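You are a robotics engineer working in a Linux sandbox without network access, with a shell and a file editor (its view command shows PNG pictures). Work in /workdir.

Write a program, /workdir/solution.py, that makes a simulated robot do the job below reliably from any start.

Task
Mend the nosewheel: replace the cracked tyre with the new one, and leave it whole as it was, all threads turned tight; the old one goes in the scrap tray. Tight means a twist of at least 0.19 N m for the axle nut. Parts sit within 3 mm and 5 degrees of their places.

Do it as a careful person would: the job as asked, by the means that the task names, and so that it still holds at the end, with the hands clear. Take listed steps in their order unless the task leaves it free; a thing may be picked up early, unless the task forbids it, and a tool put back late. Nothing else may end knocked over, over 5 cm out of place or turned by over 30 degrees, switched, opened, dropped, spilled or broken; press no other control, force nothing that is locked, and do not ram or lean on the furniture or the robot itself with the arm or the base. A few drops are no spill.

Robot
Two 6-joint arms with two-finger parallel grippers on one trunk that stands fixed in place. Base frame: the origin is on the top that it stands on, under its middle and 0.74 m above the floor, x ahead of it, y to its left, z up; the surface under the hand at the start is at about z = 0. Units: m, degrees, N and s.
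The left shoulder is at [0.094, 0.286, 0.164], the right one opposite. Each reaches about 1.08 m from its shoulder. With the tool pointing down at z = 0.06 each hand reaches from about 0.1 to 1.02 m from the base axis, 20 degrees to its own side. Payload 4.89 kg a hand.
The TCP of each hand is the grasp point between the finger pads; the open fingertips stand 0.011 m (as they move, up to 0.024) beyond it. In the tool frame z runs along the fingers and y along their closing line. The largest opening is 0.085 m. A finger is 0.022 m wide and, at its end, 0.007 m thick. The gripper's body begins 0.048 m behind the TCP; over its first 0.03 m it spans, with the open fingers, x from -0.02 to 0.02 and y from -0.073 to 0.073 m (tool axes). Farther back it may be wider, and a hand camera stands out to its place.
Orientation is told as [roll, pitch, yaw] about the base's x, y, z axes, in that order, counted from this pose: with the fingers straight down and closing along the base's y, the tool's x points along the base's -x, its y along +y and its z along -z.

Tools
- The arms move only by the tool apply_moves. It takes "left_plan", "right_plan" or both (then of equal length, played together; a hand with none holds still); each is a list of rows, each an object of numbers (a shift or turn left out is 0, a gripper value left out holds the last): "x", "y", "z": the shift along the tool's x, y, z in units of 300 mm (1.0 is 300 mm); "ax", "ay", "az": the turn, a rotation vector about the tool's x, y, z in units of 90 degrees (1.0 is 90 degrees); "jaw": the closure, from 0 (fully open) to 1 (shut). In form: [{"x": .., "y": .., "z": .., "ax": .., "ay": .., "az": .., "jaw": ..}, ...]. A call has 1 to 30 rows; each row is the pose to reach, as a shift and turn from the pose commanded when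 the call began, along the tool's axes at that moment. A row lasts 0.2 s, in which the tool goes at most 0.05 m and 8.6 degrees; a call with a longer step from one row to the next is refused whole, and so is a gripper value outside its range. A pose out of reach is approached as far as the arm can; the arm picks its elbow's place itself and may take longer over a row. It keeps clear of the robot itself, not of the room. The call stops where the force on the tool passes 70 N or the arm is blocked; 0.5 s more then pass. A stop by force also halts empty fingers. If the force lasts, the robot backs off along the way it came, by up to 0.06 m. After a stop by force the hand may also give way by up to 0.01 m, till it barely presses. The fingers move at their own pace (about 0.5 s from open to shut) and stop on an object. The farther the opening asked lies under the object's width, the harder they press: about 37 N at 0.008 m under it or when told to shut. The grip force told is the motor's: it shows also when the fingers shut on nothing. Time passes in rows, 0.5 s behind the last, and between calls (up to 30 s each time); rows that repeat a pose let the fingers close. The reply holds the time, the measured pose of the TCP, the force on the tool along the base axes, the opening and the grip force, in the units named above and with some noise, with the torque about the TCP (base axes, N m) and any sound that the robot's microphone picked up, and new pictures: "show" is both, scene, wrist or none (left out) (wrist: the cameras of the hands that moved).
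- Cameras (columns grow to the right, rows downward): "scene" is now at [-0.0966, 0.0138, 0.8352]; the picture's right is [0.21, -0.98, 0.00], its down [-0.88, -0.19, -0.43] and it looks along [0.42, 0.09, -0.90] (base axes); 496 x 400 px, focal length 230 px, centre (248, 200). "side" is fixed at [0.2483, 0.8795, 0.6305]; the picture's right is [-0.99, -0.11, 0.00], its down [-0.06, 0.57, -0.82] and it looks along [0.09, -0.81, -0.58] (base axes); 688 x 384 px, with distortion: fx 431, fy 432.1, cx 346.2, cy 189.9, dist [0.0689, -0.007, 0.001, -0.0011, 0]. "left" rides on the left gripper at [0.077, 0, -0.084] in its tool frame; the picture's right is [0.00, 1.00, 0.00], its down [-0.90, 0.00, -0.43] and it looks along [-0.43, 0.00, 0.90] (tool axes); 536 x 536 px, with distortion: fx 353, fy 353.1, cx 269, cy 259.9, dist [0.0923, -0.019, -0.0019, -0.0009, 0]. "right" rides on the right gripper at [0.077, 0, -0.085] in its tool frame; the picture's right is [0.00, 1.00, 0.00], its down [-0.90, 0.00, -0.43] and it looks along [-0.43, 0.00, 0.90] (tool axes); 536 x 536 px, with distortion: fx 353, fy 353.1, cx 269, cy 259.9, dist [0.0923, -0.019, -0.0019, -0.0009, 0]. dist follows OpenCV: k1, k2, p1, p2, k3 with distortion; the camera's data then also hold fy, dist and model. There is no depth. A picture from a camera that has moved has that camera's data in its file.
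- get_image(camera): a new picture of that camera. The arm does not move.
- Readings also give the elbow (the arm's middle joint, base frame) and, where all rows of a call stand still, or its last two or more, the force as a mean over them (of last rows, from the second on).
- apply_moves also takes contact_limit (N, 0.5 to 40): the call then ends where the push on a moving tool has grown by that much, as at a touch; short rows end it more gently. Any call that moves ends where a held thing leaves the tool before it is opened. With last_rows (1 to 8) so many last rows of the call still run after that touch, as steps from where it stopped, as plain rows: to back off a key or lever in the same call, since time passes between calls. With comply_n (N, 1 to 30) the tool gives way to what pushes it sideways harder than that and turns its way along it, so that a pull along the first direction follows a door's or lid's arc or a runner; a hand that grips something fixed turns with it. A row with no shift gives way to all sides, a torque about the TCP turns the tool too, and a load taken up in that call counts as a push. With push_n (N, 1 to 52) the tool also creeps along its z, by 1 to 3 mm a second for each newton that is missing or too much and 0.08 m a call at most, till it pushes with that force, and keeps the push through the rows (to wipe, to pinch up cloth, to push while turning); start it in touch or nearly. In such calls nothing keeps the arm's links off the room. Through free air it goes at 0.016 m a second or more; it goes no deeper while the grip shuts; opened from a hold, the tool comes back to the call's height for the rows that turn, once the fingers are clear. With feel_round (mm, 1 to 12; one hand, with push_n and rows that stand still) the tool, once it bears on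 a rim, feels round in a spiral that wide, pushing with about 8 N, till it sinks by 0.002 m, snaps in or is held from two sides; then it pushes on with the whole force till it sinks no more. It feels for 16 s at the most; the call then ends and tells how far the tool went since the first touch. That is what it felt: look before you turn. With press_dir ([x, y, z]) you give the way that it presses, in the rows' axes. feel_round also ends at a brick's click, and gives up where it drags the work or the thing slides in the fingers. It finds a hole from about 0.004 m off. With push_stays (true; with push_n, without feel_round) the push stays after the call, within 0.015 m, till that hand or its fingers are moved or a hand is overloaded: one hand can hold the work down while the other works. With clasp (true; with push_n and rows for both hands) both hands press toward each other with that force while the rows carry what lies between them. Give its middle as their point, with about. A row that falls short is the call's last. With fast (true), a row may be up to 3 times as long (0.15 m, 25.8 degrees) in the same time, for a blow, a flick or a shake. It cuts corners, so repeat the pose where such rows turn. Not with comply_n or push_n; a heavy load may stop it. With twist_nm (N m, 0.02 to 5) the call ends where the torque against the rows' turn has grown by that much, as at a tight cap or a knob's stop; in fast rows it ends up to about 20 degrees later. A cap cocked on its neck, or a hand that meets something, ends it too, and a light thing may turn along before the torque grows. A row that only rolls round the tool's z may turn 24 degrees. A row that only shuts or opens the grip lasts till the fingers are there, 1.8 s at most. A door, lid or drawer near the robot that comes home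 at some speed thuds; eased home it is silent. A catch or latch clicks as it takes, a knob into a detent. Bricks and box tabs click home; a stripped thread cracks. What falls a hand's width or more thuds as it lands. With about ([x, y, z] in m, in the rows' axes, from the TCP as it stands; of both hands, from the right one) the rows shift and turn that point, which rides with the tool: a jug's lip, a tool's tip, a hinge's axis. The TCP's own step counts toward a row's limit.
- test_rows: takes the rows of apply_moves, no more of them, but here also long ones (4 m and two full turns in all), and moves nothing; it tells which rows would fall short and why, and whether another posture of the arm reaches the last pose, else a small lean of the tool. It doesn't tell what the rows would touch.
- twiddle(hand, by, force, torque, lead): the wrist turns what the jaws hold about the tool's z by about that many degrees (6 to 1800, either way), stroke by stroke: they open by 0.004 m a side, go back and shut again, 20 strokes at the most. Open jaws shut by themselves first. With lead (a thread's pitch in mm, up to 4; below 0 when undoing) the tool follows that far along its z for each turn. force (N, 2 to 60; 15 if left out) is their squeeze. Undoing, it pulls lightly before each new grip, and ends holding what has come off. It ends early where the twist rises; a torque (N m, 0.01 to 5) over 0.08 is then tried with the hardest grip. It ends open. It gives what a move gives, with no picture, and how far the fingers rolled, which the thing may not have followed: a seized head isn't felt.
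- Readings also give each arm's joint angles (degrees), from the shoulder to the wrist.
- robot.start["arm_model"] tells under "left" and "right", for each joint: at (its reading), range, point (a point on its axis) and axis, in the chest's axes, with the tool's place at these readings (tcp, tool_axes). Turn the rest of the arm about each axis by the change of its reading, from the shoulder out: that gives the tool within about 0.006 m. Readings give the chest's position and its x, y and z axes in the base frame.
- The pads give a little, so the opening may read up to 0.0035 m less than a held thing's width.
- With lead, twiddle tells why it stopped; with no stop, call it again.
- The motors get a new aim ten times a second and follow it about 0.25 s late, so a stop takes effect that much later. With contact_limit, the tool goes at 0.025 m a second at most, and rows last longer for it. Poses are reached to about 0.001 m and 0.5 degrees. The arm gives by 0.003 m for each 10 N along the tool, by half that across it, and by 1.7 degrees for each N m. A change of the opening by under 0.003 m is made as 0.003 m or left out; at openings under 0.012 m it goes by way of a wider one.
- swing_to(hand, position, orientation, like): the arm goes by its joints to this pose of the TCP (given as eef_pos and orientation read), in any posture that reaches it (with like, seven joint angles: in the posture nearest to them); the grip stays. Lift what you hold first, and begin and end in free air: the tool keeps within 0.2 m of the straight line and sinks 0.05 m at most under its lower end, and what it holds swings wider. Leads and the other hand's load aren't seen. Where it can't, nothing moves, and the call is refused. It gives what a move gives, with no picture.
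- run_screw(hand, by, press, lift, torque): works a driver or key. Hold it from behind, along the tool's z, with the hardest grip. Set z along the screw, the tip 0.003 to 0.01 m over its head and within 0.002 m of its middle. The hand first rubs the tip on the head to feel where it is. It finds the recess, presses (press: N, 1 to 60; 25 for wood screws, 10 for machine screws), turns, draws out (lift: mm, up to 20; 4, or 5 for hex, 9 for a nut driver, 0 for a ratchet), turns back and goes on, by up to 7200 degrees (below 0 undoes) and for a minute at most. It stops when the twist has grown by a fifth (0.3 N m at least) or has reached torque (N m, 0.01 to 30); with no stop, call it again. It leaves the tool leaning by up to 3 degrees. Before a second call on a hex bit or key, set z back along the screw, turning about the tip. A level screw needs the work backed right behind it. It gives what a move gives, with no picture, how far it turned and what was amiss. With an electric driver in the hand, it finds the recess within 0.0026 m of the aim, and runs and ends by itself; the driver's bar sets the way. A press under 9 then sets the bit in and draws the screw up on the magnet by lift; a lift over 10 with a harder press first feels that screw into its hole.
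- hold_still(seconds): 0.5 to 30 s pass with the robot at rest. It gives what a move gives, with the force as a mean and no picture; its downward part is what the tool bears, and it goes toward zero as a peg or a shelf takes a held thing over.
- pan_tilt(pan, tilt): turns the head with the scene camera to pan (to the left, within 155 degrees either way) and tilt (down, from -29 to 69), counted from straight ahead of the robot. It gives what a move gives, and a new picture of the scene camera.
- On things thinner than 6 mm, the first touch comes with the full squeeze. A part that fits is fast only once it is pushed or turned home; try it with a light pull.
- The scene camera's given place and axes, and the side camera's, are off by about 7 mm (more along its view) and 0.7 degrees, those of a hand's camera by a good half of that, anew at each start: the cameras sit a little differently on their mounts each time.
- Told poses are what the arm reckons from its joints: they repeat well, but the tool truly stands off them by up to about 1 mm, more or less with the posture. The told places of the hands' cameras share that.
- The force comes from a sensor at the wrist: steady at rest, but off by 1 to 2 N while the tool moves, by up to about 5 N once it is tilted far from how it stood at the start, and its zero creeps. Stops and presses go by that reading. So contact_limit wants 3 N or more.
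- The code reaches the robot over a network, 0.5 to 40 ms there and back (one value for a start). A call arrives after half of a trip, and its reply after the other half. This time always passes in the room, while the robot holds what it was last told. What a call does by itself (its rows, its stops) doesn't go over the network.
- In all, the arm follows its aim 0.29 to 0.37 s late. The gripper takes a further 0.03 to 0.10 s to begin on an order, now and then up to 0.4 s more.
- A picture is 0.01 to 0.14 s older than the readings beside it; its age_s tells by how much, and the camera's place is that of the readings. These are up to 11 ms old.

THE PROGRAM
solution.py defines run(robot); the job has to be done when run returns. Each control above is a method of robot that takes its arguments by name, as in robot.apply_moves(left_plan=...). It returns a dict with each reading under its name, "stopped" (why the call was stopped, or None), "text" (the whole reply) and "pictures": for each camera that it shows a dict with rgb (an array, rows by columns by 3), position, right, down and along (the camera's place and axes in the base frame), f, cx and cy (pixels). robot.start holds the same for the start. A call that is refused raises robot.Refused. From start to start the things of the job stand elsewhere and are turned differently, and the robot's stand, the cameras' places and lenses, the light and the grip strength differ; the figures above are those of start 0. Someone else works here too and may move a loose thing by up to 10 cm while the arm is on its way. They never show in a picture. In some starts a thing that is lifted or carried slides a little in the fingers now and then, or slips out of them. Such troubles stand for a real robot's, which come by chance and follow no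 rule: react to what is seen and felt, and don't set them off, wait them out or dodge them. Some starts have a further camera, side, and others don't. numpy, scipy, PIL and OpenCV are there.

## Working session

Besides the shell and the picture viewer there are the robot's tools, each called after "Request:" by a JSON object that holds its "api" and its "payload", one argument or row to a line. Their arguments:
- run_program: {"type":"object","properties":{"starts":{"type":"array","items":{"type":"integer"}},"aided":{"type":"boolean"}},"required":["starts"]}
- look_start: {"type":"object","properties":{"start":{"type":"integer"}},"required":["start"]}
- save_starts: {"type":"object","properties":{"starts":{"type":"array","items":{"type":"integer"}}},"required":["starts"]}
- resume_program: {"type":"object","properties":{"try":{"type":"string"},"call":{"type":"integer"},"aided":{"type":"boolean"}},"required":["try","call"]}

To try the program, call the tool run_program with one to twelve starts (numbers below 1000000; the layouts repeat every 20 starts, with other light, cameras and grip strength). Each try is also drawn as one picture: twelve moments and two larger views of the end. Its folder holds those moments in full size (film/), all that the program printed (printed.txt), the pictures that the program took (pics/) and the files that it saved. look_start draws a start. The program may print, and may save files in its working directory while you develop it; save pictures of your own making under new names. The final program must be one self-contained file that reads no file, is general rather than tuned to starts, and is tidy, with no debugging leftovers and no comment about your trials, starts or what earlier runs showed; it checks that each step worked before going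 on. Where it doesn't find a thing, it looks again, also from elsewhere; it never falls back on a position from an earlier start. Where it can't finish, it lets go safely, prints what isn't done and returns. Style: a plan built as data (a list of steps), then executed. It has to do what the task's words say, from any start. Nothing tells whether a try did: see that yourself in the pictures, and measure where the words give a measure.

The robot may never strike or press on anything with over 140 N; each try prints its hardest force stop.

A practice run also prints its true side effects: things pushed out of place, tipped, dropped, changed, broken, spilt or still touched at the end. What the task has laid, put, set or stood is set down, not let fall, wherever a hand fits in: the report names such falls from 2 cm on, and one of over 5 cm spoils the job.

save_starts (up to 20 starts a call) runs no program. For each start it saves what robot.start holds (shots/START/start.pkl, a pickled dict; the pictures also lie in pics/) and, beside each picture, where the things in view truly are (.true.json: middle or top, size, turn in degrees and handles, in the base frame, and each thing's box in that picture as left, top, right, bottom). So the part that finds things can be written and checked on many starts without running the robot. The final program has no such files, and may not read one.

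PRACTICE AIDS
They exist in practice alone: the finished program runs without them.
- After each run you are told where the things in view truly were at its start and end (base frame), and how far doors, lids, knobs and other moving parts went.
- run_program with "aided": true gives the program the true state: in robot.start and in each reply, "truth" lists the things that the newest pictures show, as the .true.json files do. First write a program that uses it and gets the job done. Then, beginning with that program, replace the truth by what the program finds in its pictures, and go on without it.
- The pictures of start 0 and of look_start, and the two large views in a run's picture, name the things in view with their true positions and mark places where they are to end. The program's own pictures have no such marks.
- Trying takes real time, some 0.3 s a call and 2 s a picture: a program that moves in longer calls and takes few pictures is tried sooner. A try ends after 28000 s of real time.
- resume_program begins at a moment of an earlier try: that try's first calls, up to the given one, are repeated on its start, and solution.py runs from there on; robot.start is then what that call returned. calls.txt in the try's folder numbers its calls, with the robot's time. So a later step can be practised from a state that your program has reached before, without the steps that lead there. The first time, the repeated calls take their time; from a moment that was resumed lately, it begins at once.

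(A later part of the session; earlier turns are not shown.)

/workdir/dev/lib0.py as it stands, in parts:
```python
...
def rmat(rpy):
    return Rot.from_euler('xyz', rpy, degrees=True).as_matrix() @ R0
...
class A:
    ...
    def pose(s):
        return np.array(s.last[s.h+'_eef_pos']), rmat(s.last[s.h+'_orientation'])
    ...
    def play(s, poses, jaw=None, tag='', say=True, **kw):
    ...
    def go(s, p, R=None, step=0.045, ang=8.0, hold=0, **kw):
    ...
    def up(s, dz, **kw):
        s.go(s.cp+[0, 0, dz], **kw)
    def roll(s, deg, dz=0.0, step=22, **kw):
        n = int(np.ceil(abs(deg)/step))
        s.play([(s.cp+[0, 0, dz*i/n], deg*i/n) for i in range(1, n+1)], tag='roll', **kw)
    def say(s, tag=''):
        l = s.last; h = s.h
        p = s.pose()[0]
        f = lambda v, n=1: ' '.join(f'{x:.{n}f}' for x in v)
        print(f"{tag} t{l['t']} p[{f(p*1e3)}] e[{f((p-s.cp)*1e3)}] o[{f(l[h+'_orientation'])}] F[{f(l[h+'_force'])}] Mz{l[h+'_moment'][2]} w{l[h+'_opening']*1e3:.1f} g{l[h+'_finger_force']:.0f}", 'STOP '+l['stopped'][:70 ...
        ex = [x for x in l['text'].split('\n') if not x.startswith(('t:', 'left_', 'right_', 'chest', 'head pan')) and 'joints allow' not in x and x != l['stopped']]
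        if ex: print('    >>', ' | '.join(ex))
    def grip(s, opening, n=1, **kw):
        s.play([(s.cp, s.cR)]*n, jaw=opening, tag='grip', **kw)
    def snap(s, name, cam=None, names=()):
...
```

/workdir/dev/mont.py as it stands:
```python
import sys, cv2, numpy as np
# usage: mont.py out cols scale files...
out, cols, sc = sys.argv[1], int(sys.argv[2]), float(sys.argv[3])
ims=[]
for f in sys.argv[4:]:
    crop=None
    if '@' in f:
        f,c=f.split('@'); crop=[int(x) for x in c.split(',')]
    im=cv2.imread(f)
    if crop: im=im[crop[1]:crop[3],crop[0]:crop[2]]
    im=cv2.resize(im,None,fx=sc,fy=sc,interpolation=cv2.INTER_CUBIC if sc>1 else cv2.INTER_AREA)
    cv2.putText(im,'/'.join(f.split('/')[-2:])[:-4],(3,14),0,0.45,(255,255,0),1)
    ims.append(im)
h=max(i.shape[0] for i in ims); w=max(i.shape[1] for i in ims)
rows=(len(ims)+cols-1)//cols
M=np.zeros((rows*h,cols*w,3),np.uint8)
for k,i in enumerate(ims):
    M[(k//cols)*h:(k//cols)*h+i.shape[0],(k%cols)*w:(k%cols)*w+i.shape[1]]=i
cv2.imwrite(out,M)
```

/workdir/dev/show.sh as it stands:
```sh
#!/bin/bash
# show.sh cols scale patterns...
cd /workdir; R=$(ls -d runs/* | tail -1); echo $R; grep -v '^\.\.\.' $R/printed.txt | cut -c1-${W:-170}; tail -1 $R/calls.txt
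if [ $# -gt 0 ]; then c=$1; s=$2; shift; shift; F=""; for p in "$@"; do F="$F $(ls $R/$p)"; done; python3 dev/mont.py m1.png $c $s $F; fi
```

Request:
{"api": "resume_program", "payload": {
  "try": "runs/006_start0",
  "call": 132,
  "aided": true
}}

```text
start 0: the program ran to its end; ended at 361 s after 67 calls; force stops 0; side effects: none; picture: runs/007_start0/film.png
truly, at the start (base frame, m): tyre middle [0.316, 0.383, 0.014], turned 31.0 degrees; outer rim middle [0.24, 0.18, 0.07], turned -90.0 degrees; axle spacer middle [0.24, 0.18, 0.089], turned -90.0 degrees; axle nut middle [0.24, 0.18, 0.099], turned -90.0 degrees; axle cap middle [0.24, 0.18, 0.113], turned -90.0 degrees; cracked tyre middle [0.24, 0.18, 0.057], turned -90.0 degrees; scrap tray top [0.27, -0.17, 0.004], turned -90.0 degrees; leaflet middle [0.589, 0.102, 0.133], turned -108.0 degrees; duct tape middle [0.69, 0.63, 0.024], turned -78.0 degrees
truly, at the end (base frame, m): inner rim middle [0.24, 0.18, 0.049], turned -91.0 degrees; tyre middle [0.317, 0.383, 0.014], turned 28.0 degrees; outer rim middle [0.359, 0.02, 0.014], turned -90.0 degrees; axle spacer middle [0.359, 0.22, 0.005], turned -90.0 degrees; axle nut middle [0.36, 0.161, 0.005], turned -167.0 degrees; axle cap middle [0.36, 0.1, 0.008], turned -89.0 degrees; cracked tyre middle [0.273, -0.171, 0.018], turned -90.0 degrees; leaflet middle [0.589, 0.102, 0.133], turned -108.0 degrees
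by as muc
 t333.9 p[316.3 383.3 39.1] e[0.3 0.3 -0.4] o[0.1 0.1 60.0] F[0.9 -0.4 0.7] Mz0.01 w13.9 g0 
grip t335.4 p[316.3 383.5 41.6] e[0.3 0.5 2.1] o[0.1 0.0 60.0] F[0.4 -0.2 4.6] Mz0.01 w67.7 g0 
 t337.7 p[316.4 383.0 54.5] e[0.4 0.0 0.0] o[0.1 0.1 60.0] F[0.3 -0.3 -0.3] Mz0.0 w65.3 g0 
      T tyre [0.317, 0.383, 0.014] yaw 28.0 tilt 0 [0.0, 0.028] [0.09, 0.09, 0.028]
hold t353.2 p[316.4 383.0 54.5] e[0.4 0.0 0.0] o[0.1 0.1 60.0] F[0.3 -0.6 -0.1] Mz0.0 w65.3 g0 
      T tyre [0.317, 0.383, 0.014] yaw 28.0 tilt 0 [0.0, 0.028] [0.09, 0.09, 0.028]
shake t357.1 p[317.1 382.6 55.1] e[1.1 -0.4 0.6] o[0.1 0.0 60.0] F[0.9 -0.7 0.5] Mz0.0 w65.3 g0 
      T tyre [0.317, 0.383, 0.014] yaw 28.0 tilt 0 [0.0, 0.028] [0.09, 0.09, 0.028]
 t358.8 p[316.3 382.8 45.6] e[0.0 0.0 0.0] o[0.0 0.1 60.0] F[-0.1 -0.6 1.7] Mz0.01 w65.3 g0 STOP stopped in row 6 (right hand): the force on the tool changed by as muc
      T tyre [0.317, 0.383, 0.014] yaw 28.0 tilt 0 [0.0, 0.028] [0.09, 0.09, 0.028]
..........                                                                                                                                                                                                                                                                                                                                                                                                                                                                                                                                                                                                                                                                                                                                                                                                                                                                                                                                                                                                                                                                                                                                                                                                                                                                                                                                                                                                                                                          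                                                                                                  .
```

```bash
cd /workdir; W=125 dev/show.sh 5 0.7 'a?.png' 'b?.png'
```

```text
runs/007_start0
 t194.0 p[240.1 180.3 184.9] e[0.2 0.0 0.3] o[0.2 -0.2 59.9] F[0.6 0.1 -0.6] Mz-0.02 w41.3 g0 
 t196.3 p[269.6 -169.0 181.1] e[-0.4 1.0 1.1] o[0.2 -0.2 59.9] F[0.3 -0.5 -0.3] Mz0.01 w41.3 g0 
      T cracked tyre [0.27, -0.168, 0.15] yaw -90.0 tilt 1 [0.136, 0.165] [0.09, 0.09, 0.028]
 t197.6 p[269.8 -170.0 71.3] e[-0.2 0.0 1.3] o[0.1 0.1 59.9] F[0.7 -0.7 0.1] Mz0.01 w41.3 g0 
 t200.2 p[270.3 -170.2 48.3] e[0.0 0.0 0.0] o[0.0 0.1 59.9] F[1.1 -0.3 1.6] Mz0.0 w41.3 g0 STOP stopped in row 10 (right hand
      T cracked tyre [0.27, -0.169, 0.018] yaw -90.0 tilt 0 [0.004, 0.032] [0.09, 0.09, 0.028]
grip t201.6 p[270.1 -170.1 48.5] e[-0.2 0.1 0.2] o[0.1 0.1 59.9] F[1.3 0.1 1.0] Mz-0.01 w13.9 g0 
      T cracked tyre [0.273, -0.171, 0.018] yaw -90.0 tilt 0 [0.004, 0.032] [0.09, 0.09, 0.028]
 t209.2 p[315.2 383.1 39.1] e[-0.8 0.1 -0.4] o[0.1 0.1 59.9] F[0.7 -0.9 0.2] Mz0.0 w13.9 g0 
grip t210.5 p[315.1 383.1 38.9] e[-0.9 0.1 -0.6] o[0.1 0.1 59.9] F[0.6 -0.5 -0.1] Mz0.01 w31.9 g0 
 t212.8 p[314.8 383.2 53.8] e[-1.2 0.2 -0.7] o[0.1 0.1 59.9] F[0.0 -0.4 -1.1] Mz-0.02 w31.9 g0 
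      T tyre [0.315, 0.384, 0.029] yaw 32.0 tilt 0 [0.015, 0.043] [0.09, 0.09, 0.028]
hold t228.3 p[314.8 383.2 53.7] e[-1.2 0.2 -0.8] o[0.1 0.1 59.9] F[0.1 -0.5 -1.2] Mz-0.02 w31.9 g0 
      T tyre [0.315, 0.384, 0.029] yaw 32.0 tilt 0 [0.015, 0.043] [0.09, 0.09, 0.028]
shake t232.2 p[314.8 383.4 53.9] e[-1.2 0.4 -0.6] o[0.0 0.0 59.9] F[-0.2 -0.4 0.2] Mz0.0 w31.9 g0 
      T tyre [0.315, 0.384, 0.029] yaw 32.0 tilt 0 [0.015, 0.043] [0.09, 0.09, 0.028]
 t234.3 p[314.3 383.4 38.4] e[0.0 0.0 0.0] o[0.1 0.1 59.9] F[0.5 -0.2 0.3] Mz0.01 w31.9 g0 STOP stopped in row 7 (right hand)
 t238.2 p[316.1 383.0 40.1] e[0.1 0.0 0.6] o[0.1 0.1 59.9] F[0.1 -0.2 0.7] Mz0.0 w13.7 g0 
grip t244.1 p[316.3 383.1 40.9] e[0.3 0.1 1.4] o[0.1 0.0 60.3] F[0.4 -0.3 2.9] Mz-0.02 w36.0 g0 
 t246.4 p[316.2 383.3 54.6] e[0.2 0.3 0.1] o[0.1 0.1 60.4] F[0.7 -0.1 0.1] Mz-0.02 w35.5 g0 
      T tyre [0.316, 0.383, 0.023] yaw 32.0 tilt 0 [0.009, 0.037] [0.09, 0.09, 0.028]
hold t261.9 p[316.2 383.3 54.6] e[0.2 0.3 0.1] o[0.1 0.1 60.4] F[0.7 -0.2 0.1] Mz-0.02 w35.5 g0 
      T tyre [0.316, 0.383, 0.023] yaw 32.0 tilt 0 [0.008, 0.037] [0.09, 0.09, 0.028]
shake t265.8 p[316.9 383.0 54.8] e[0.9 0.0 0.3] o[0.0 0.0 60.4] F[0.4 -1.0 -0.7] Mz-0.01 w35.5 g0 
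      T tyre [0.316, 0.383, 0.023] yaw 32.0 tilt 0 [0.009, 0.037] [0.09, 0.09, 0.028]
 t267.5 p[316.2 382.8 45.3] e[0.0 0.0 0.0] o[0.1 0.1 60.4] F[0.3 -0.1 -0.1] Mz0.0 w35.5 g0 STOP stopped in row 6 (right hand)
 t271.4 p[316.1 382.9 40.4] e[0.1 -0.1 0.9] o[-0.3 -0.2 59.9] F[0.6 0.2 0.3] Mz0.0 w13.9 g0 
grip t272.6 p[316.4 383.2 41.7] e[0.4 0.2 2.2] o[-0.2 -0.3 59.9] F[-0.2 0.4 2.9] Mz-0.01 w42.7 g0 
 t274.9 p[316.1 382.9 55.2] e[0.1 -0.1 0.7] o[-0.3 -0.2 59.9] F[0.5 -0.7 -0.5] Mz-0.01 w42.7 g0 
      T tyre [0.316, 0.383, 0.025] yaw 32.0 tilt 0 [0.01, 0.039] [0.09, 0.09, 0.028]
hold t290.5 p[316.1 382.9 55.1] e[0.1 -0.1 0.6] o[-0.3 -0.2 59.9] F[0.4 -1.0 -0.6] Mz-0.01 w42.7 g0 
      T tyre [0.316, 0.383, 0.025] yaw 32.0 tilt 0 [0.01, 0.039] [0.09, 0.09, 0.028]
shake t294.4 p[317.1 382.9 55.2] e[1.1 -0.1 0.7] o[-0.3 -0.3 59.9] F[0.2 -0.9 -0.4] Mz0.0 w42.7 g0 
      T tyre [0.317, 0.383, 0.025] yaw 32.0 tilt 0 [0.01, 0.039] [0.09, 0.09, 0.028]
 t296.1 p[316.0 382.8 44.1] e[0.0 0.0 0.0] o[-0.2 -0.2 59.9] F[0.4 -0.2 1.7] Mz0.03 w42.7 g0 STOP stopped in row 6 (right han
 t300.4 p[315.9 383.5 39.8] e[-0.1 0.5 0.3] o[0.1 0.2 59.9] F[0.3 -0.2 0.3] Mz0.01 w13.7 g0 
grip t306.3 p[316.3 383.5 41.6] e[0.3 0.5 2.1] o[0.1 0.0 60.0] F[0.9 -0.6 4.1] Mz-0.01 w52.1 g0 
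 t308.6 p[316.2 383.6 54.8] e[0.2 0.6 0.3] o[0.1 0.2 59.9] F[0.5 -0.3 -0.8] Mz-0.02 w52.1 g0 
      T tyre [0.315, 0.384, 0.027] yaw 32.0 tilt 0 [0.013, 0.041] [0.09, 0.09, 0.028]
hold t324.1 p[316.2 383.6 54.8] e[0.2 0.6 0.3] o[0.1 0.2 59.9] F[0.7 0.1 -0.5] Mz-0.02 w52.1 g0 
      T tyre [0.315, 0.384, 0.027] yaw 32.0 tilt 0 [0.013, 0.041] [0.09, 0.09, 0.028]
shake t328.1 p[316.0 383.6 55.1] e[0.0 0.6 0.6] o[0.1 0.1 59.9] F[0.7 0.3 -0.9] Mz0.01 w52.1 g0 
      T tyre [0.315, 0.384, 0.027] yaw 32.0 tilt 0 [0.013, 0.041] [0.09, 0.09, 0.028]
 t330.0 p[315.8 383.3 41.8] e[0.0 0.0 0.0] o[0.1 0.1 59.9] F[0.5 -0.6 0.9] Mz0.01 w52.3 g0 STOP stopped in row 7 (right hand)
 t333.9 p[316.3 383.3 39.1] e[0.3 0.3 -0.4] o[0.1 0.1 60.0] F[0.9 -0.4 0.7] Mz0.01 w13.9 g0 
grip t335.4 p[316.3 383.5 41.6] e[0.3 0.5 2.1] o[0.1 0.0 60.0] F[0.4 -0.2 4.6] Mz0.01 w67.7 g0 
 t337.7 p[316.4 383.0 54.5] e[0.4 0.0 0.0] o[0.1 0.1 60.0] F[0.3 -0.3 -0.3] Mz0.0 w65.3 g0 
      T tyre [0.317, 0.383, 0.014] yaw 28.0 tilt 0 [0.0, 0.028] [0.09, 0.09, 0.028]
hold t353.2 p[316.4 383.0 54.5] e[0.4 0.0 0.0] o[0.1 0.1 60.0] F[0.3 -0.6 -0.1] Mz0.0 w65.3 g0 
      T tyre [0.317, 0.383, 0.014] yaw 28.0 tilt 0 [0.0, 0.028] [0.09, 0.09, 0.028]
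shake t357.1 p[317.1 382.6 55.1] e[1.1 -0.4 0.6] o[0.1 0.0 60.0] F[0.9 -0.7 0.5] Mz0.0 w65.3 g0 
      T tyre [0.317, 0.383, 0.014] yaw 28.0 tilt 0 [0.0, 0.028] [0.09, 0.09, 0.028]
 t358.8 p[316.3 382.8 45.6] e[0.0 0.0 0.0] o[0.0 0.1 60.0] F[-0.1 -0.6 1.7] Mz0.01 w65.3 g0 STOP stopped in row 6 (right hand
      T tyre [0.317, 0.383, 0.014] yaw 28.0 tilt 0 [0.0, 0.028] [0.09, 0.09, 0.028]
199 360.9 s get_image
```

View /workdir/m1.png

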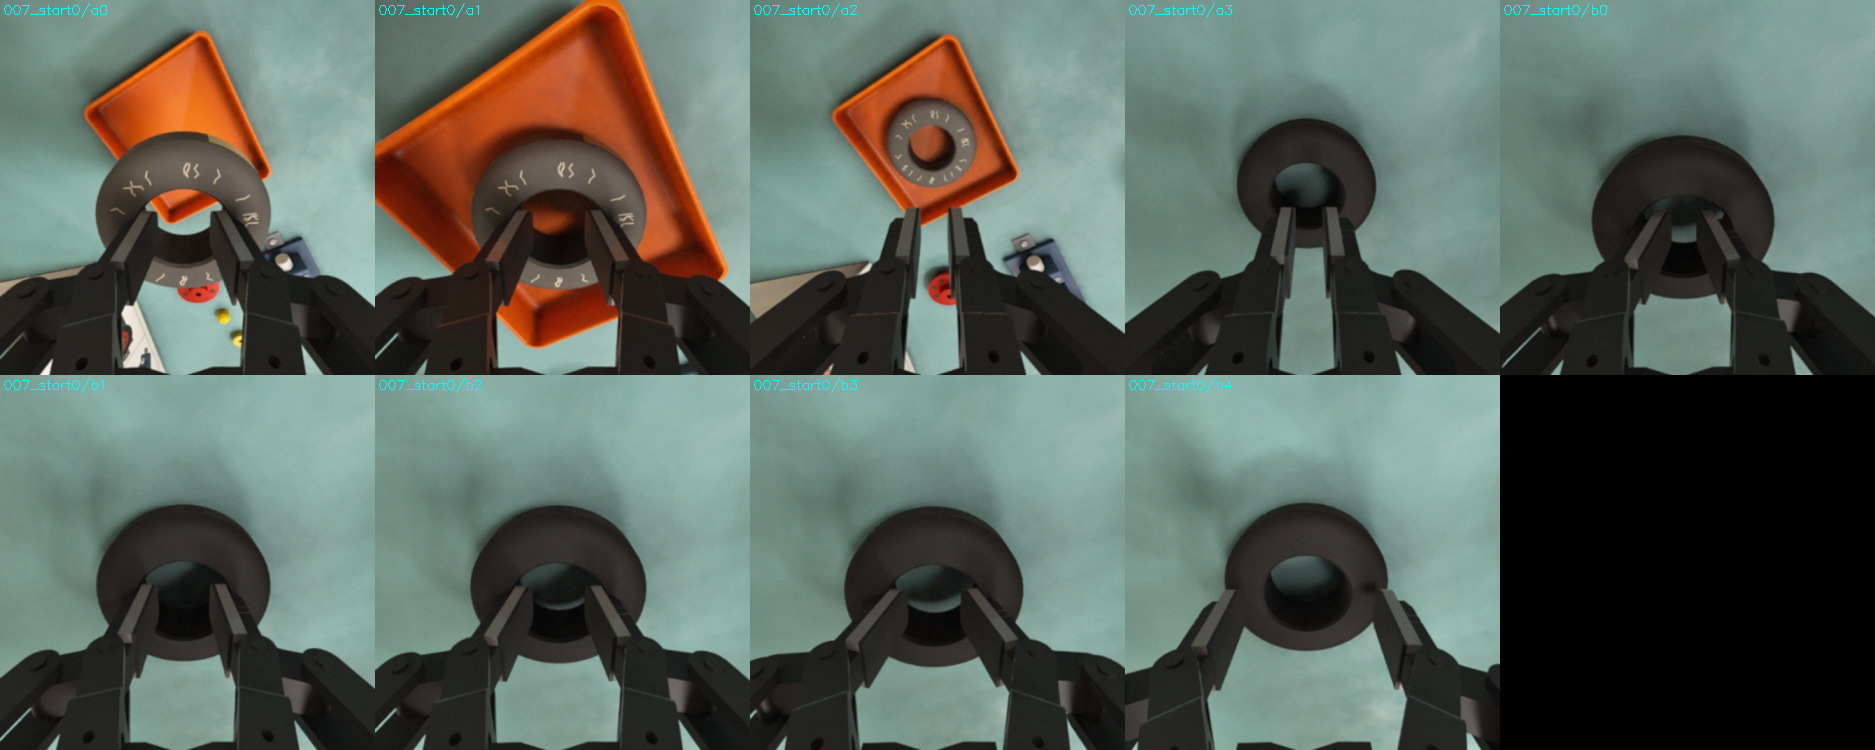

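```bash
cd /workdir && cat >> dev/lib0.py <<'EOF'
def true(a, name):
    r = a.r.get_image(camera='scene')
    for t in r['truth']:
        if t['name'] == name: return np.array(t['centre'])
def exact(a, p, R=None, n=3):
    a.go(p, R, say=False)
    for i in range(n):
        e = np.array(p) - a.pose()[0]
        if np.linalg.norm(e[:2]) < 0.0002: break
        a.go(a.cp + e*[1,1,0], say=False)
    a.say(f'exact{i}'); print('      off', np.round((a.pose()[0]-p)*1e3,1))
EOF
cat dev/lib0.py > solution.py; cat >> solution.py <<'EOF'
def run(robot):
    a = A(robot)
    X, Y = 0.2403, 0.18
    Rd = rmat([0,0,60])
    T = ['tyre']
    a.go([0.317, 0.383, 0.015+0.0245], Rd, step=0.01)
    a.grip(0.032, n=2)
    a.up(0.015, step=0.003, hold=3)
    a.snap(None, names=T)
    a.go([0.317, 0.383, 0.18], say=False)
    exact(a, [X, Y, 0.16])
    a.snap('a0', names=T)
    a.up(-0.05, step=0.01)
    a.up(-0.035, step=0.002, contact_limit=4)
    a.snap('a1', names=T)
    a.grip(0.014)
    a.go([X, Y, 0.17], Rd, say=False, step=0.02)
    a.snap('a2', names=T)
    for k, (name, xy, zt, zs, w) in enumerate((('outer rim', (0.3595, 0.0197), 0.0427, 0.0996, 0.026), ('axle spacer', (0.3597,0.22), 0.0263, 0.110, 0.018), ('axle nut', (0.36, 0.1605), 0.0255, 0.125, 0.027))):
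        a.go([*a.cp[:2], 0.18], Rd, say=False, jaw=0.04)
        a.go([*xy, 0.18], Rd, say=False)
        exact(a, [*xy, zt+0.012])
        a.up(-0.012, step=0.005, say=False)
        a.grip(0)
        a.up(0.14, say=False)
        exact(a, [X, Y, zt+0.122])
        a.snap(f'b{k}', names=[name])
        a.go([*a.cp[:2], zs-0.004], step=0.003, contact_limit=4)
        a.snap(f'c{k}', names=[name, 'tyre'])
        if k < 2:
            a.grip(0.04, say=False)
    print('.'*10+' '*1500+'.')
EOF
```

```text
(no output)
```

Request:
{"api": "resume_program", "payload": {
  "try": "runs/007_start0",
  "call": 199,
  "aided": true
}}

```text
start 0: the program ran to its end; ended at 436 s after 64 calls; force stops 0; side effects: gear nut is still touched; picture: runs/008_start0/film.png
truly, at the start (base frame, m): tyre middle [0.316, 0.383, 0.014], turned 31.0 degrees; outer rim middle [0.24, 0.18, 0.07], turned -90.0 degrees; axle spacer middle [0.24, 0.18, 0.089], turned -90.0 degrees; axle nut middle [0.24, 0.18, 0.099], turned -90.0 degrees; axle cap middle [0.24, 0.18, 0.113], turned -90.0 degrees; cracked tyre middle [0.24, 0.18, 0.057], turned -90.0 degrees; scrap tray top [0.27, -0.17, 0.004], turned -90.0 degrees; leaflet middle [0.589, 0.102, 0.133], turned -108.0 degrees; duct tape middle [0.69, 0.63, 0.024], turned -78.0 degrees
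truly, at the end (base frame, m): inner rim middle [0.24, 0.18, 0.049], turned -91.0 degrees; tyre middle [0.24, 0.18, 0.057], turned 28.0 degrees; outer rim middle [0.24, 0.18, 0.071], turned -90.0 degrees; axle spacer middle [0.24, 0.18, 0.089], turned -90.0 degrees; axle nut middle [0.24, 0.181, 0.117], turned -167.0 degrees; axle cap middle [0.36, 0.1, 0.008], turned -89.0 degrees; cracked tyre middle [0.273, -0.171, 0.018], turned -90.0 degrees; scrap tray top [0.273, -0.171, 0.004], turned -90.0 degrees; leaflet middle [0.589, 0.102, 0.133], turned -108.0 degrees; scrap tray middle [0.273, -0.171, 0.015], turned -90.0 degrees
ol changed by as mu
      T tyre [0.24, 0.18, 0.057] yaw 28.0 tilt 0 [0.043, 0.071] [0.09, 0.09, 0.028]
      T axle spacer [0.24, 0.18, 0.089] yaw -90.0 tilt 0 [0.084, 0.094] [0.018, 0.018, 0.01]
exact2 t426.1 p[360.6 160.0 37.1] e[0.8 0.2 -0.4] o[0.1 0.1 60.0] F[0.6 -0.3 0.2] Mz0.02 w40.1 g0 
      off [ 0.6 -0.5 -0.4]
grip t428.5 p[360.0 160.1 25.3] e[0.2 0.3 -0.2] o[0.1 0.1 59.9] F[0.4 -0.6 0.6] Mz0.0 w25.9 g37 
exact2 t433.9 p[241.0 179.8 147.6] e[0.9 0.5 0.1] o[0.1 0.1 59.9] F[-0.2 -0.4 0.2] Mz0.01 w25.9 g37 
      off [ 0.7 -0.2  0.1]
      T axle nut [0.241, 0.181, 0.127] yaw -167.0 tilt 0 [0.122, 0.132] [0.027, 0.027, 0.01]
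 t435.6 p[240.4 179.4 137.0] e[0.0 0.0 0.0] o[0.1 0.2 60.0] F[-0.2 -2.0 -0.1] Mz0.01 w25.9 g37 STOP stopped in row 6 (right hand): the force on the tool changed by as muc
      T tyre [0.24, 0.18, 0.057] yaw 28.0 tilt 0 [0.043, 0.071] [0.09, 0.09, 0.028]
      T axle nut [0.24, 0.181, 0.117] yaw -167.0 tilt 0 [0.112, 0.122] [0.027, 0.027, 0.01]
..........                                                                                                                                                                                                                                                                                                                                                                                                                                                                                                                                                                                                                                                                                                                                                                                                                                                                                                                                                                                                                                                                                                                                                                                                                                                                                                                                                                                                                                                                                                                                                            .
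```

```bash
cd /workdir; W=125 dev/show.sh 5 0.7 'a?.png' 'b?.png' 'c?.png'
```

```text
runs/008_start0
 t362.7 p[317.5 383.5 39.2] e[0.5 0.5 -0.3] o[-0.1 -0.2 59.9] F[0.3 -0.9 1.1] Mz0.03 w13.9 g0 
grip t364.0 p[317.6 383.5 39.0] e[0.6 0.5 -0.5] o[-0.1 -0.1 60.0] F[0.7 0.0 0.9] Mz0.02 w33.1 g0 
 t366.2 p[317.4 383.7 54.3] e[0.4 0.7 -0.2] o[-0.1 -0.2 59.9] F[0.8 -0.3 -0.6] Mz0.0 w33.1 g0 
      T tyre [0.317, 0.384, 0.03] yaw 29.0 tilt 0 [0.015, 0.044] [0.09, 0.09, 0.028]
exact2 t371.9 p[240.1 179.7 160.6] e[0.4 0.4 0.6] o[0.1 0.1 59.9] F[0.3 -0.3 0.2] Mz0.0 w33.1 g0 
      off [-0.2 -0.3  0.6]
      T tyre [0.24, 0.18, 0.136] yaw 29.0 tilt 0 [0.122, 0.15] [0.09, 0.09, 0.028]
 t373.7 p[240.2 179.7 110.2] e[0.5 0.4 0.2] o[0.1 0.1 59.9] F[0.6 0.4 -0.1] Mz0.01 w33.1 g0 
 t377.6 p[240.3 179.8 81.7] e[0.0 0.0 0.0] o[0.1 0.1 59.9] F[0.4 -1.1 1.4] Mz0.02 w33.1 g0 STOP stopped in row 17 (right hand
      T tyre [0.24, 0.18, 0.057] yaw 28.0 tilt 0 [0.043, 0.071] [0.09, 0.09, 0.028]
grip t378.7 p[240.3 179.8 81.6] e[0.0 0.0 -0.1] o[0.1 0.1 60.0] F[0.6 -0.5 0.2] Mz0.01 w13.7 g0 
      T tyre [0.24, 0.18, 0.057] yaw 28.0 tilt 0 [0.043, 0.071] [0.09, 0.09, 0.028]
exact2 t387.0 p[359.3 19.6 55.2] e[0.0 0.0 0.5] o[0.1 0.1 59.9] F[-0.3 -1.3 1.0] Mz0.01 w39.6 g0 
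      off [-0.2 -0.1  0.5]
grip t389.4 p[359.3 19.7 42.7] e[0.0 0.1 0.0] o[0.1 0.1 59.9] F[0.4 0.1 1.2] Mz0.02 w25.9 g37 
exact2 t395.2 p[239.8 180.4 165.1] e[-0.6 0.1 0.4] o[0.1 0.1 60.0] F[0.8 -0.5 0.0] Mz0.02 w25.9 g37 
      off [-0.5  0.4  0.4]
      T outer rim [0.239, 0.181, 0.136] yaw -90.0 tilt 0 [0.122, 0.149] [0.058, 0.058, 0.027]
 t400.8 p[240.5 180.2 99.8] e[0.0 0.0 0.0] o[0.1 0.1 59.9] F[0.6 -0.4 1.7] Mz0.02 w25.9 g37 STOP stopped in row 24 (right han
      T tyre [0.24, 0.18, 0.057] yaw 28.0 tilt 0 [0.043, 0.071] [0.09, 0.09, 0.028]
      T outer rim [0.24, 0.18, 0.071] yaw -90.0 tilt 0 [0.057, 0.084] [0.058, 0.058, 0.027]
exact1 t406.6 p[359.7 219.9 38.9] e[-0.6 0.6 0.6] o[-0.3 -0.2 60.4] F[0.4 -0.6 0.9] Mz0.01 w40.1 g0 
      off [ 0.  -0.1  0.6]
grip t409.0 p[359.5 219.6 27.1] e[-0.8 0.3 0.8] o[-0.3 -0.2 60.5] F[0.5 -0.8 0.5] Mz0.02 w18.0 g37 
exact2 t414.5 p[239.9 179.8 148.1] e[-0.7 -0.5 -0.2] o[-0.3 -0.2 60.5] F[0.2 -0.6 0.4] Mz0.0 w18.0 g36 
      off [-0.4 -0.2 -0.2]
      T axle spacer [0.24, 0.18, 0.126] yaw -90.0 tilt 0 [0.121, 0.131] [0.018, 0.018, 0.01]
 t418.2 p[239.9 179.4 111.0] e[0.0 0.0 0.0] o[-0.3 -0.2 60.5] F[-0.4 0.1 1.4] Mz0.02 w18.0 g37 STOP stopped in row 15 (right 
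      T tyre [0.24, 0.18, 0.057] yaw 28.0 tilt 0 [0.043, 0.071] [0.09, 0.09, 0.028]
      T axle spacer [0.24, 0.18, 0.089] yaw -90.0 tilt 0 [0.084, 0.094] [0.018, 0.018, 0.01]
exact2 t426.1 p[360.6 160.0 37.1] e[0.8 0.2 -0.4] o[0.1 0.1 60.0] F[0.6 -0.3 0.2] Mz0.02 w40.1 g0 
      off [ 0.6 -0.5 -0.4]
grip t428.5 p[360.0 160.1 25.3] e[0.2 0.3 -0.2] o[0.1 0.1 59.9] F[0.4 -0.6 0.6] Mz0.0 w25.9 g37 
exact2 t433.9 p[241.0 179.8 147.6] e[0.9 0.5 0.1] o[0.1 0.1 59.9] F[-0.2 -0.4 0.2] Mz0.01 w25.9 g37 
      off [ 0.7 -0.2  0.1]
      T axle nut [0.241, 0.181, 0.127] yaw -167.0 tilt 0 [0.122, 0.132] [0.027, 0.027, 0.01]
 t435.6 p[240.4 179.4 137.0] e[0.0 0.0 0.0] o[0.1 0.2 60.0] F[-0.2 -2.0 -0.1] Mz0.01 w25.9 g37 STOP stopped in row 6 (right h
      T tyre [0.24, 0.18, 0.057] yaw 28.0 tilt 0 [0.043, 0.071] [0.09, 0.09, 0.028]
      T axle nut [0.24, 0.181, 0.117] yaw -167.0 tilt 0 [0.112, 0.122] [0.027, 0.027, 0.01]
263 435.6 s get_image
```

View /workdir/m1.png

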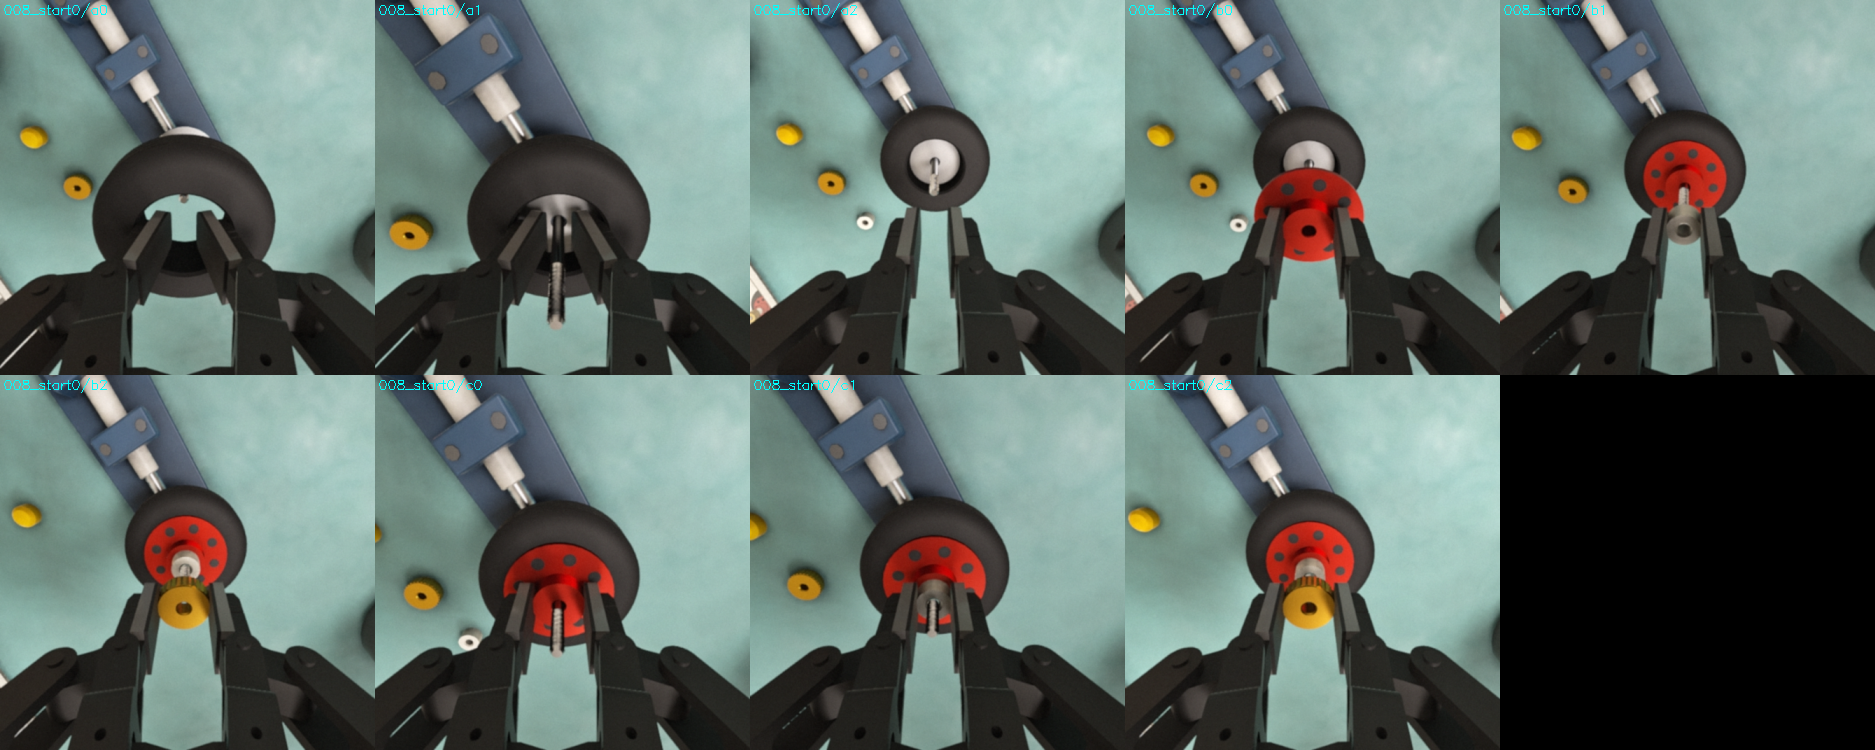

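```bash
cd /workdir && cat dev/lib0.py > solution.py; cat >> solution.py <<'EOF'
def run(robot):
    a = A(robot)
    X, Y = 0.2403, 0.18
    T = ['axle nut']
    a.play([(a.cp, a.cR)]*3, push_n=6, feel_round=3, tag='feel')
    a.snap('a0', names=T)
    a.play([(a.cp, a.cR)]*5, push_n=5, tag='push')
    a.snap('a1', names=T)
    a.roll(-160, push_n=4)
    a.snap(None, names=T)
    for i in range(9):
        a.roll(320, -0.001*320/360, step=12, twist_nm=0.1)
        a.snap(None, names=T)
        if a.last['stopped']: break
        a.grip(0.036, say=False)
        a.roll(-320, say=False)
        a.grip(0, say=False)
    a.snap('a2', names=T)
    for i in range(8):
        a.roll(4); 
        if abs(a.last['right_moment'][2]) > 0.3: break
    print('.'*10+' '*1500+'.')
EOF
```

```text
(no output)
```

Request:
{"api": "resume_program", "payload": {
  "try": "runs/008_start0",
  "call": 263,
  "aided": true
}}

```text
start 0: the program ran to its end; ended at 530 s after 43 calls; force stops 0; side effects: gear nut is still touched; picture: runs/009_start0/film.png
truly, at the start (base frame, m): tyre middle [0.316, 0.383, 0.014], turned 31.0 degrees; outer rim middle [0.24, 0.18, 0.07], turned -90.0 degrees; axle spacer middle [0.24, 0.18, 0.089], turned -90.0 degrees; axle nut middle [0.24, 0.18, 0.099], turned -90.0 degrees; axle cap middle [0.24, 0.18, 0.113], turned -90.0 degrees; cracked tyre middle [0.24, 0.18, 0.057], turned -90.0 degrees; scrap tray top [0.27, -0.17, 0.004], turned -90.0 degrees; leaflet middle [0.589, 0.102, 0.133], turned -108.0 degrees; duct tape middle [0.69, 0.63, 0.024], turned -78.0 degrees
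truly, at the end (base frame, m): inner rim middle [0.24, 0.18, 0.049], turned -91.0 degrees; tyre middle [0.24, 0.18, 0.057], turned 28.0 degrees; outer rim middle [0.24, 0.18, 0.07], turned -90.0 degrees; axle spacer middle [0.24, 0.18, 0.089], turned -90.0 degrees; axle nut middle [0.24, 0.18, 0.099], turned -172.0 degrees; axle cap middle [0.36, 0.1, 0.008], turned -89.0 degrees; cracked tyre middle [0.273, -0.171, 0.018], turned -90.0 degrees; scrap tray top [0.273, -0.171, 0.004], turned -90.0 degrees; leaflet middle [0.589, 0.102, 0.133], turned -108.0 degrees; scrap tray middle [0.273, -0.171, 0.015], turned -90.0 degrees
0 tilt 0 [0.095, 0.105] [0.027, 0.027, 0.01]
roll t515.7 p[240.5 179.6 116.5] e[0.2 0.4 -1.0] o[0.1 -0.1 -100.1] F[0.2 -1.3 0.5] Mz0.05 w26.9 g37 
      T axle nut [0.24, 0.18, 0.1] yaw 76.0 tilt 0 [0.095, 0.105] [0.027, 0.027, 0.01]
roll t526.5 p[240.0 179.8 116.3] e[0.0 0.0 0.0] o[0.2 0.0 -23.6] F[0.5 -0.2 1.1] Mz-0.11 w25.9 g37 STOP stopped in row 22 (right hand): the torque grew by the amount asked; t
      T axle nut [0.24, 0.18, 0.099] yaw -160.0 tilt 0 [0.094, 0.104] [0.027, 0.027, 0.01]
      T axle nut [0.24, 0.18, 0.099] yaw -160.0 tilt 0 [0.094, 0.104] [0.027, 0.027, 0.01]
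roll t527.5 p[240.0 179.8 116.3] e[0.0 0.0 0.0] o[0.2 0.0 -26.2] F[0.5 -0.1 0.0] Mz0.2 w25.9 g37 
roll t528.4 p[239.9 179.9 116.3] e[-0.1 0.1 0.0] o[0.2 0.0 -30.2] F[0.8 0.2 0.0] Mz0.25 w25.9 g37 
roll t529.3 p[239.9 180.0 116.3] e[-0.1 0.2 0.0] o[0.2 0.0 -34.1] F[0.3 -0.8 0.4] Mz0.3 w25.9 g37 
roll t530.2 p[239.9 180.1 116.2] e[-0.1 0.3 -0.1] o[0.1 0.0 -38.1] F[1.0 -0.3 0.5] Mz0.33 w25.9 g38 
..........                                                                                                                                                                                                                                                                                                                                                                                                                                                                                                                                                                                                                                                                                                                                                                                                                                                                                                                                                                                                                                                                                                                                                                                                                                                                                                                                                                                                                                                                                                                                                            .
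```

```bash
cd /workdir; W=200 dev/show.sh 5 0.7 'a?.png'
```

```text
runs/009_start0
feel t440.7 p[240.4 179.0 125.2] e[0.0 0.0 0.0] o[0.2 -0.1 59.5] F[0.2 0.1 0.9] Mz0.03 w25.9 g37 STOP stopped in row 3 (right hand): it sank and bears again, or is held fro
    >> the right tool went since the first touch: [0.0, -0.0001, 0.0]
      T axle nut [0.24, 0.18, 0.105] yaw -167.0 tilt 0 [0.1, 0.11] [0.027, 0.027, 0.01]
push t442.4 p[240.4 179.0 125.1] e[0.0 0.0 0.0] o[0.2 -0.1 59.5] F[-0.2 -1.5 5.5] Mz0.02 w25.9 g37 
      T axle nut [0.24, 0.18, 0.105] yaw -167.0 tilt 0 [0.1, 0.11] [0.027, 0.027, 0.01]
roll t444.7 p[240.3 179.2 122.8] e[0.0 0.0 0.0] o[-0.2 -0.1 -141.0] F[0.1 0.1 3.7] Mz-0.35 w26.9 g37 
      T axle nut [0.24, 0.18, 0.105] yaw -165.0 tilt 0 [0.1, 0.11] [0.027, 0.027, 0.01]
roll t451.2 p[240.4 179.3 122.0] e[0.1 0.1 0.1] o[0.1 0.1 -100.3] F[0.3 -0.7 4.3] Mz0.03 w26.9 g37 
      T axle nut [0.24, 0.18, 0.104] yaw -124.0 tilt 0 [0.099, 0.109] [0.027, 0.027, 0.01]
roll t464.5 p[240.4 179.1 120.3] e[0.1 -0.1 -0.7] o[0.1 0.0 -100.4] F[0.1 -0.6 0.6] Mz0.04 w25.9 g37 
      T axle nut [0.24, 0.18, 0.103] yaw -84.0 tilt 0 [0.098, 0.108] [0.027, 0.027, 0.01]
roll t476.5 p[240.4 179.1 118.9] e[0.1 -0.1 -1.2] o[0.0 0.0 -100.3] F[0.5 -0.4 0.5] Mz0.03 w26.9 g37 
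      T axle nut [0.24, 0.18, 0.102] yaw -44.0 tilt 0 [0.097, 0.107] [0.027, 0.027, 0.01]
roll t491.7 p[240.4 179.2 118.4] e[0.1 0.0 -0.8] o[0.1 0.1 -100.3] F[0.8 -0.7 0.5] Mz0.05 w26.9 g37 
      T axle nut [0.24, 0.18, 0.101] yaw -4.0 tilt 0 [0.096, 0.106] [0.027, 0.027, 0.01]
roll t503.7 p[240.3 179.2 117.4] e[0.0 0.0 -1.0] o[0.1 0.0 -100.2] F[0.3 -0.5 0.9] Mz0.05 w25.9 g37 
      T axle nut [0.24, 0.18, 0.1] yaw 36.0 tilt 0 [0.095, 0.105] [0.027, 0.027, 0.01]
roll t515.7 p[240.5 179.6 116.5] e[0.2 0.4 -1.0] o[0.1 -0.1 -100.1] F[0.2 -1.3 0.5] Mz0.05 w26.9 g37 
      T axle nut [0.24, 0.18, 0.1] yaw 76.0 tilt 0 [0.095, 0.105] [0.027, 0.027, 0.01]
roll t526.5 p[240.0 179.8 116.3] e[0.0 0.0 0.0] o[0.2 0.0 -23.6] F[0.5 -0.2 1.1] Mz-0.11 w25.9 g37 STOP stopped in row 22 (right hand): the torque grew by the amount asked; t
      T axle nut [0.24, 0.18, 0.099] yaw -160.0 tilt 0 [0.094, 0.104] [0.027, 0.027, 0.01]
      T axle nut [0.24, 0.18, 0.099] yaw -160.0 tilt 0 [0.094, 0.104] [0.027, 0.027, 0.01]
roll t527.5 p[240.0 179.8 116.3] e[0.0 0.0 0.0] o[0.2 0.0 -26.2] F[0.5 -0.1 0.0] Mz0.2 w25.9 g37 
roll t528.4 p[239.9 179.9 116.3] e[-0.1 0.1 0.0] o[0.2 0.0 -30.2] F[0.8 0.2 0.0] Mz0.25 w25.9 g37 
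roll t529.3 p[239.9 180.0 116.3] e[-0.1 0.2 0.0] o[0.2 0.0 -34.1] F[0.3 -0.8 0.4] Mz0.3 w25.9 g37 
roll t530.2 p[239.9 180.1 116.2] e[-0.1 0.3 -0.1] o[0.1 0.0 -38.1] F[1.0 -0.3 0.5] Mz0.33 w25.9 g38 
306 530.2 s apply_moves
```

```bash
cd /workdir && cat dev/lib0.py > solution.py; cat >> solution.py <<'EOF'
def run(robot):
    a = A(robot)
    X, Y = 0.2403, 0.1797
    T = ['axle nut']
    Rd = rmat([0,0,60])
    a.grip(0.036); a.grip(0)
    for i in range(8):
        a.roll(-3, hold=0) if False else a.roll(-3)
    a.snap(None, names=T)
    for i in range(12):
        a.roll(4)
    a.snap(None, names=T)
    a.grip(0.04)
    T = ['axle cap']
    a.go([X, Y, 0.17], say=False)
    a.go([0.36, 0.1, 0.17], Rd, say=False)
    exact(a, [0.3603, 0.1002, 0.04])
    a.up(-0.013, step=0.005, say=False)
    a.grip(0)
    a.up(0.14, say=False)
    exact(a, [X, Y, 0.15])
    a.snap('b0', names=T)
    a.up(-0.025, step=0.002, contact_limit=4)
    a.snap('b1', names=T)
    for i in range(8):
        a.up(-0.002, hold=2)
        a.snap(None, names=T)
        if 'click' in a.last['text']: break
    a.grip(0.04)
    a.go([X, Y, 0.17], say=False)
    a.grip(0.0)
    a.go([X, Y, 0.13], step=0.002, contact_limit=4)
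    a.snap('b2', names=T)
    a.up(-0.008, step=0.002, hold=2)
    a.snap(None, names=T)
    a.up(0.05)
    print('.'*10+' '*1500+'.')
EOF
```

```text
(no output)
```

Request:
{"api": "resume_program", "payload": {
  "try": "runs/009_start0",
  "call": 306,
  "aided": true
}}

```text
start 0: the program ran to its end; ended at 593 s after 65 calls; force stops 0; side effects: none; picture: runs/010_start0/film.png
truly, at the start (base frame, m): tyre middle [0.316, 0.383, 0.014], turned 31.0 degrees; outer rim middle [0.24, 0.18, 0.07], turned -90.0 degrees; axle spacer middle [0.24, 0.18, 0.089], turned -90.0 degrees; axle nut middle [0.24, 0.18, 0.099], turned -90.0 degrees; axle cap middle [0.24, 0.18, 0.113], turned -90.0 degrees; cracked tyre middle [0.24, 0.18, 0.057], turned -90.0 degrees; scrap tray top [0.27, -0.17, 0.004], turned -90.0 degrees; leaflet middle [0.589, 0.102, 0.133], turned -108.0 degrees; duct tape middle [0.69, 0.63, 0.024], turned -78.0 degrees
truly, at the end (base frame, m): tyre middle [0.24, 0.18, 0.057], turned 28.0 degrees; outer rim middle [0.24, 0.18, 0.07], turned -90.0 degrees; axle spacer middle [0.24, 0.18, 0.089], turned -90.0 degrees; axle nut middle [0.24, 0.18, 0.099], turned 177.0 degrees; axle cap middle [0.24, 0.18, 0.113], turned -85.0 degrees; cracked tyre middle [0.273, -0.171, 0.018], turned -90.0 degrees; scrap tray top [0.273, -0.171, 0.004], turned -90.0 degrees; leaflet middle [0.589, 0.102, 0.133], turned -108.0 degrees; scrap tray middle [0.273, -0.171, 0.015], turned -90.0 degrees
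113] yaw -86.0 tilt 0 [0.106, 0.121] [0.019, 0.018, 0.015]
 t582.1 p[241.3 181.0 130.4] e[0.1 0.4 12.5] o[-0.1 -0.4 59.5] F[0.0 -2.7 27.6] Mz0.0 w18.0 g37 
      T axle cap [0.24, 0.18, 0.113] yaw -85.0 tilt 0 [0.106, 0.121] [0.019, 0.018, 0.015]
grip t584.1 p[241.3 181.0 130.3] e[0.1 0.4 12.4] o[-0.1 -0.4 59.5] F[1.1 -0.3 0.7] Mz0.01 w40.3 g0 
grip t586.5 p[239.5 179.7 170.2] e[-0.8 0.0 0.2] o[0.2 0.0 59.5] F[0.4 -0.6 0.3] Mz-0.01 w0.0 g27 
 t590.2 p[239.7 179.4 144.4] e[0.0 0.0 0.0] o[0.2 0.0 59.5] F[0.7 -0.4 1.4] Mz0.02 w0.0 g27 STOP stopped in row 16 (right hand): the force on the tool changed by as mu
      T axle cap [0.24, 0.18, 0.113] yaw -85.0 tilt 0 [0.106, 0.121] [0.019, 0.018, 0.015]
 t592.3 p[239.9 179.1 144.1] e[0.2 -0.3 7.7] o[0.2 -0.2 59.5] F[-1.6 -4.6 19.4] Mz0.01 w0.0 g27 
      T axle cap [0.24, 0.18, 0.113] yaw -85.0 tilt 0 [0.106, 0.121] [0.019, 0.018, 0.015]
 t593.4 p[239.7 179.0 186.5] e[0.0 -0.4 0.1] o[0.2 -0.1 59.5] F[0.7 0.1 0.5] Mz-0.01 w0.0 g27 
..........                                                                                                                                                                                                                                                                                                                                                                                                                                                                                                                                                                                                                                                                                                                                                                                                                                                                                                                                                                                                                                                                                                                                                                                                                                                                                                                                                                                                                                                          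                                                                                                  .
```

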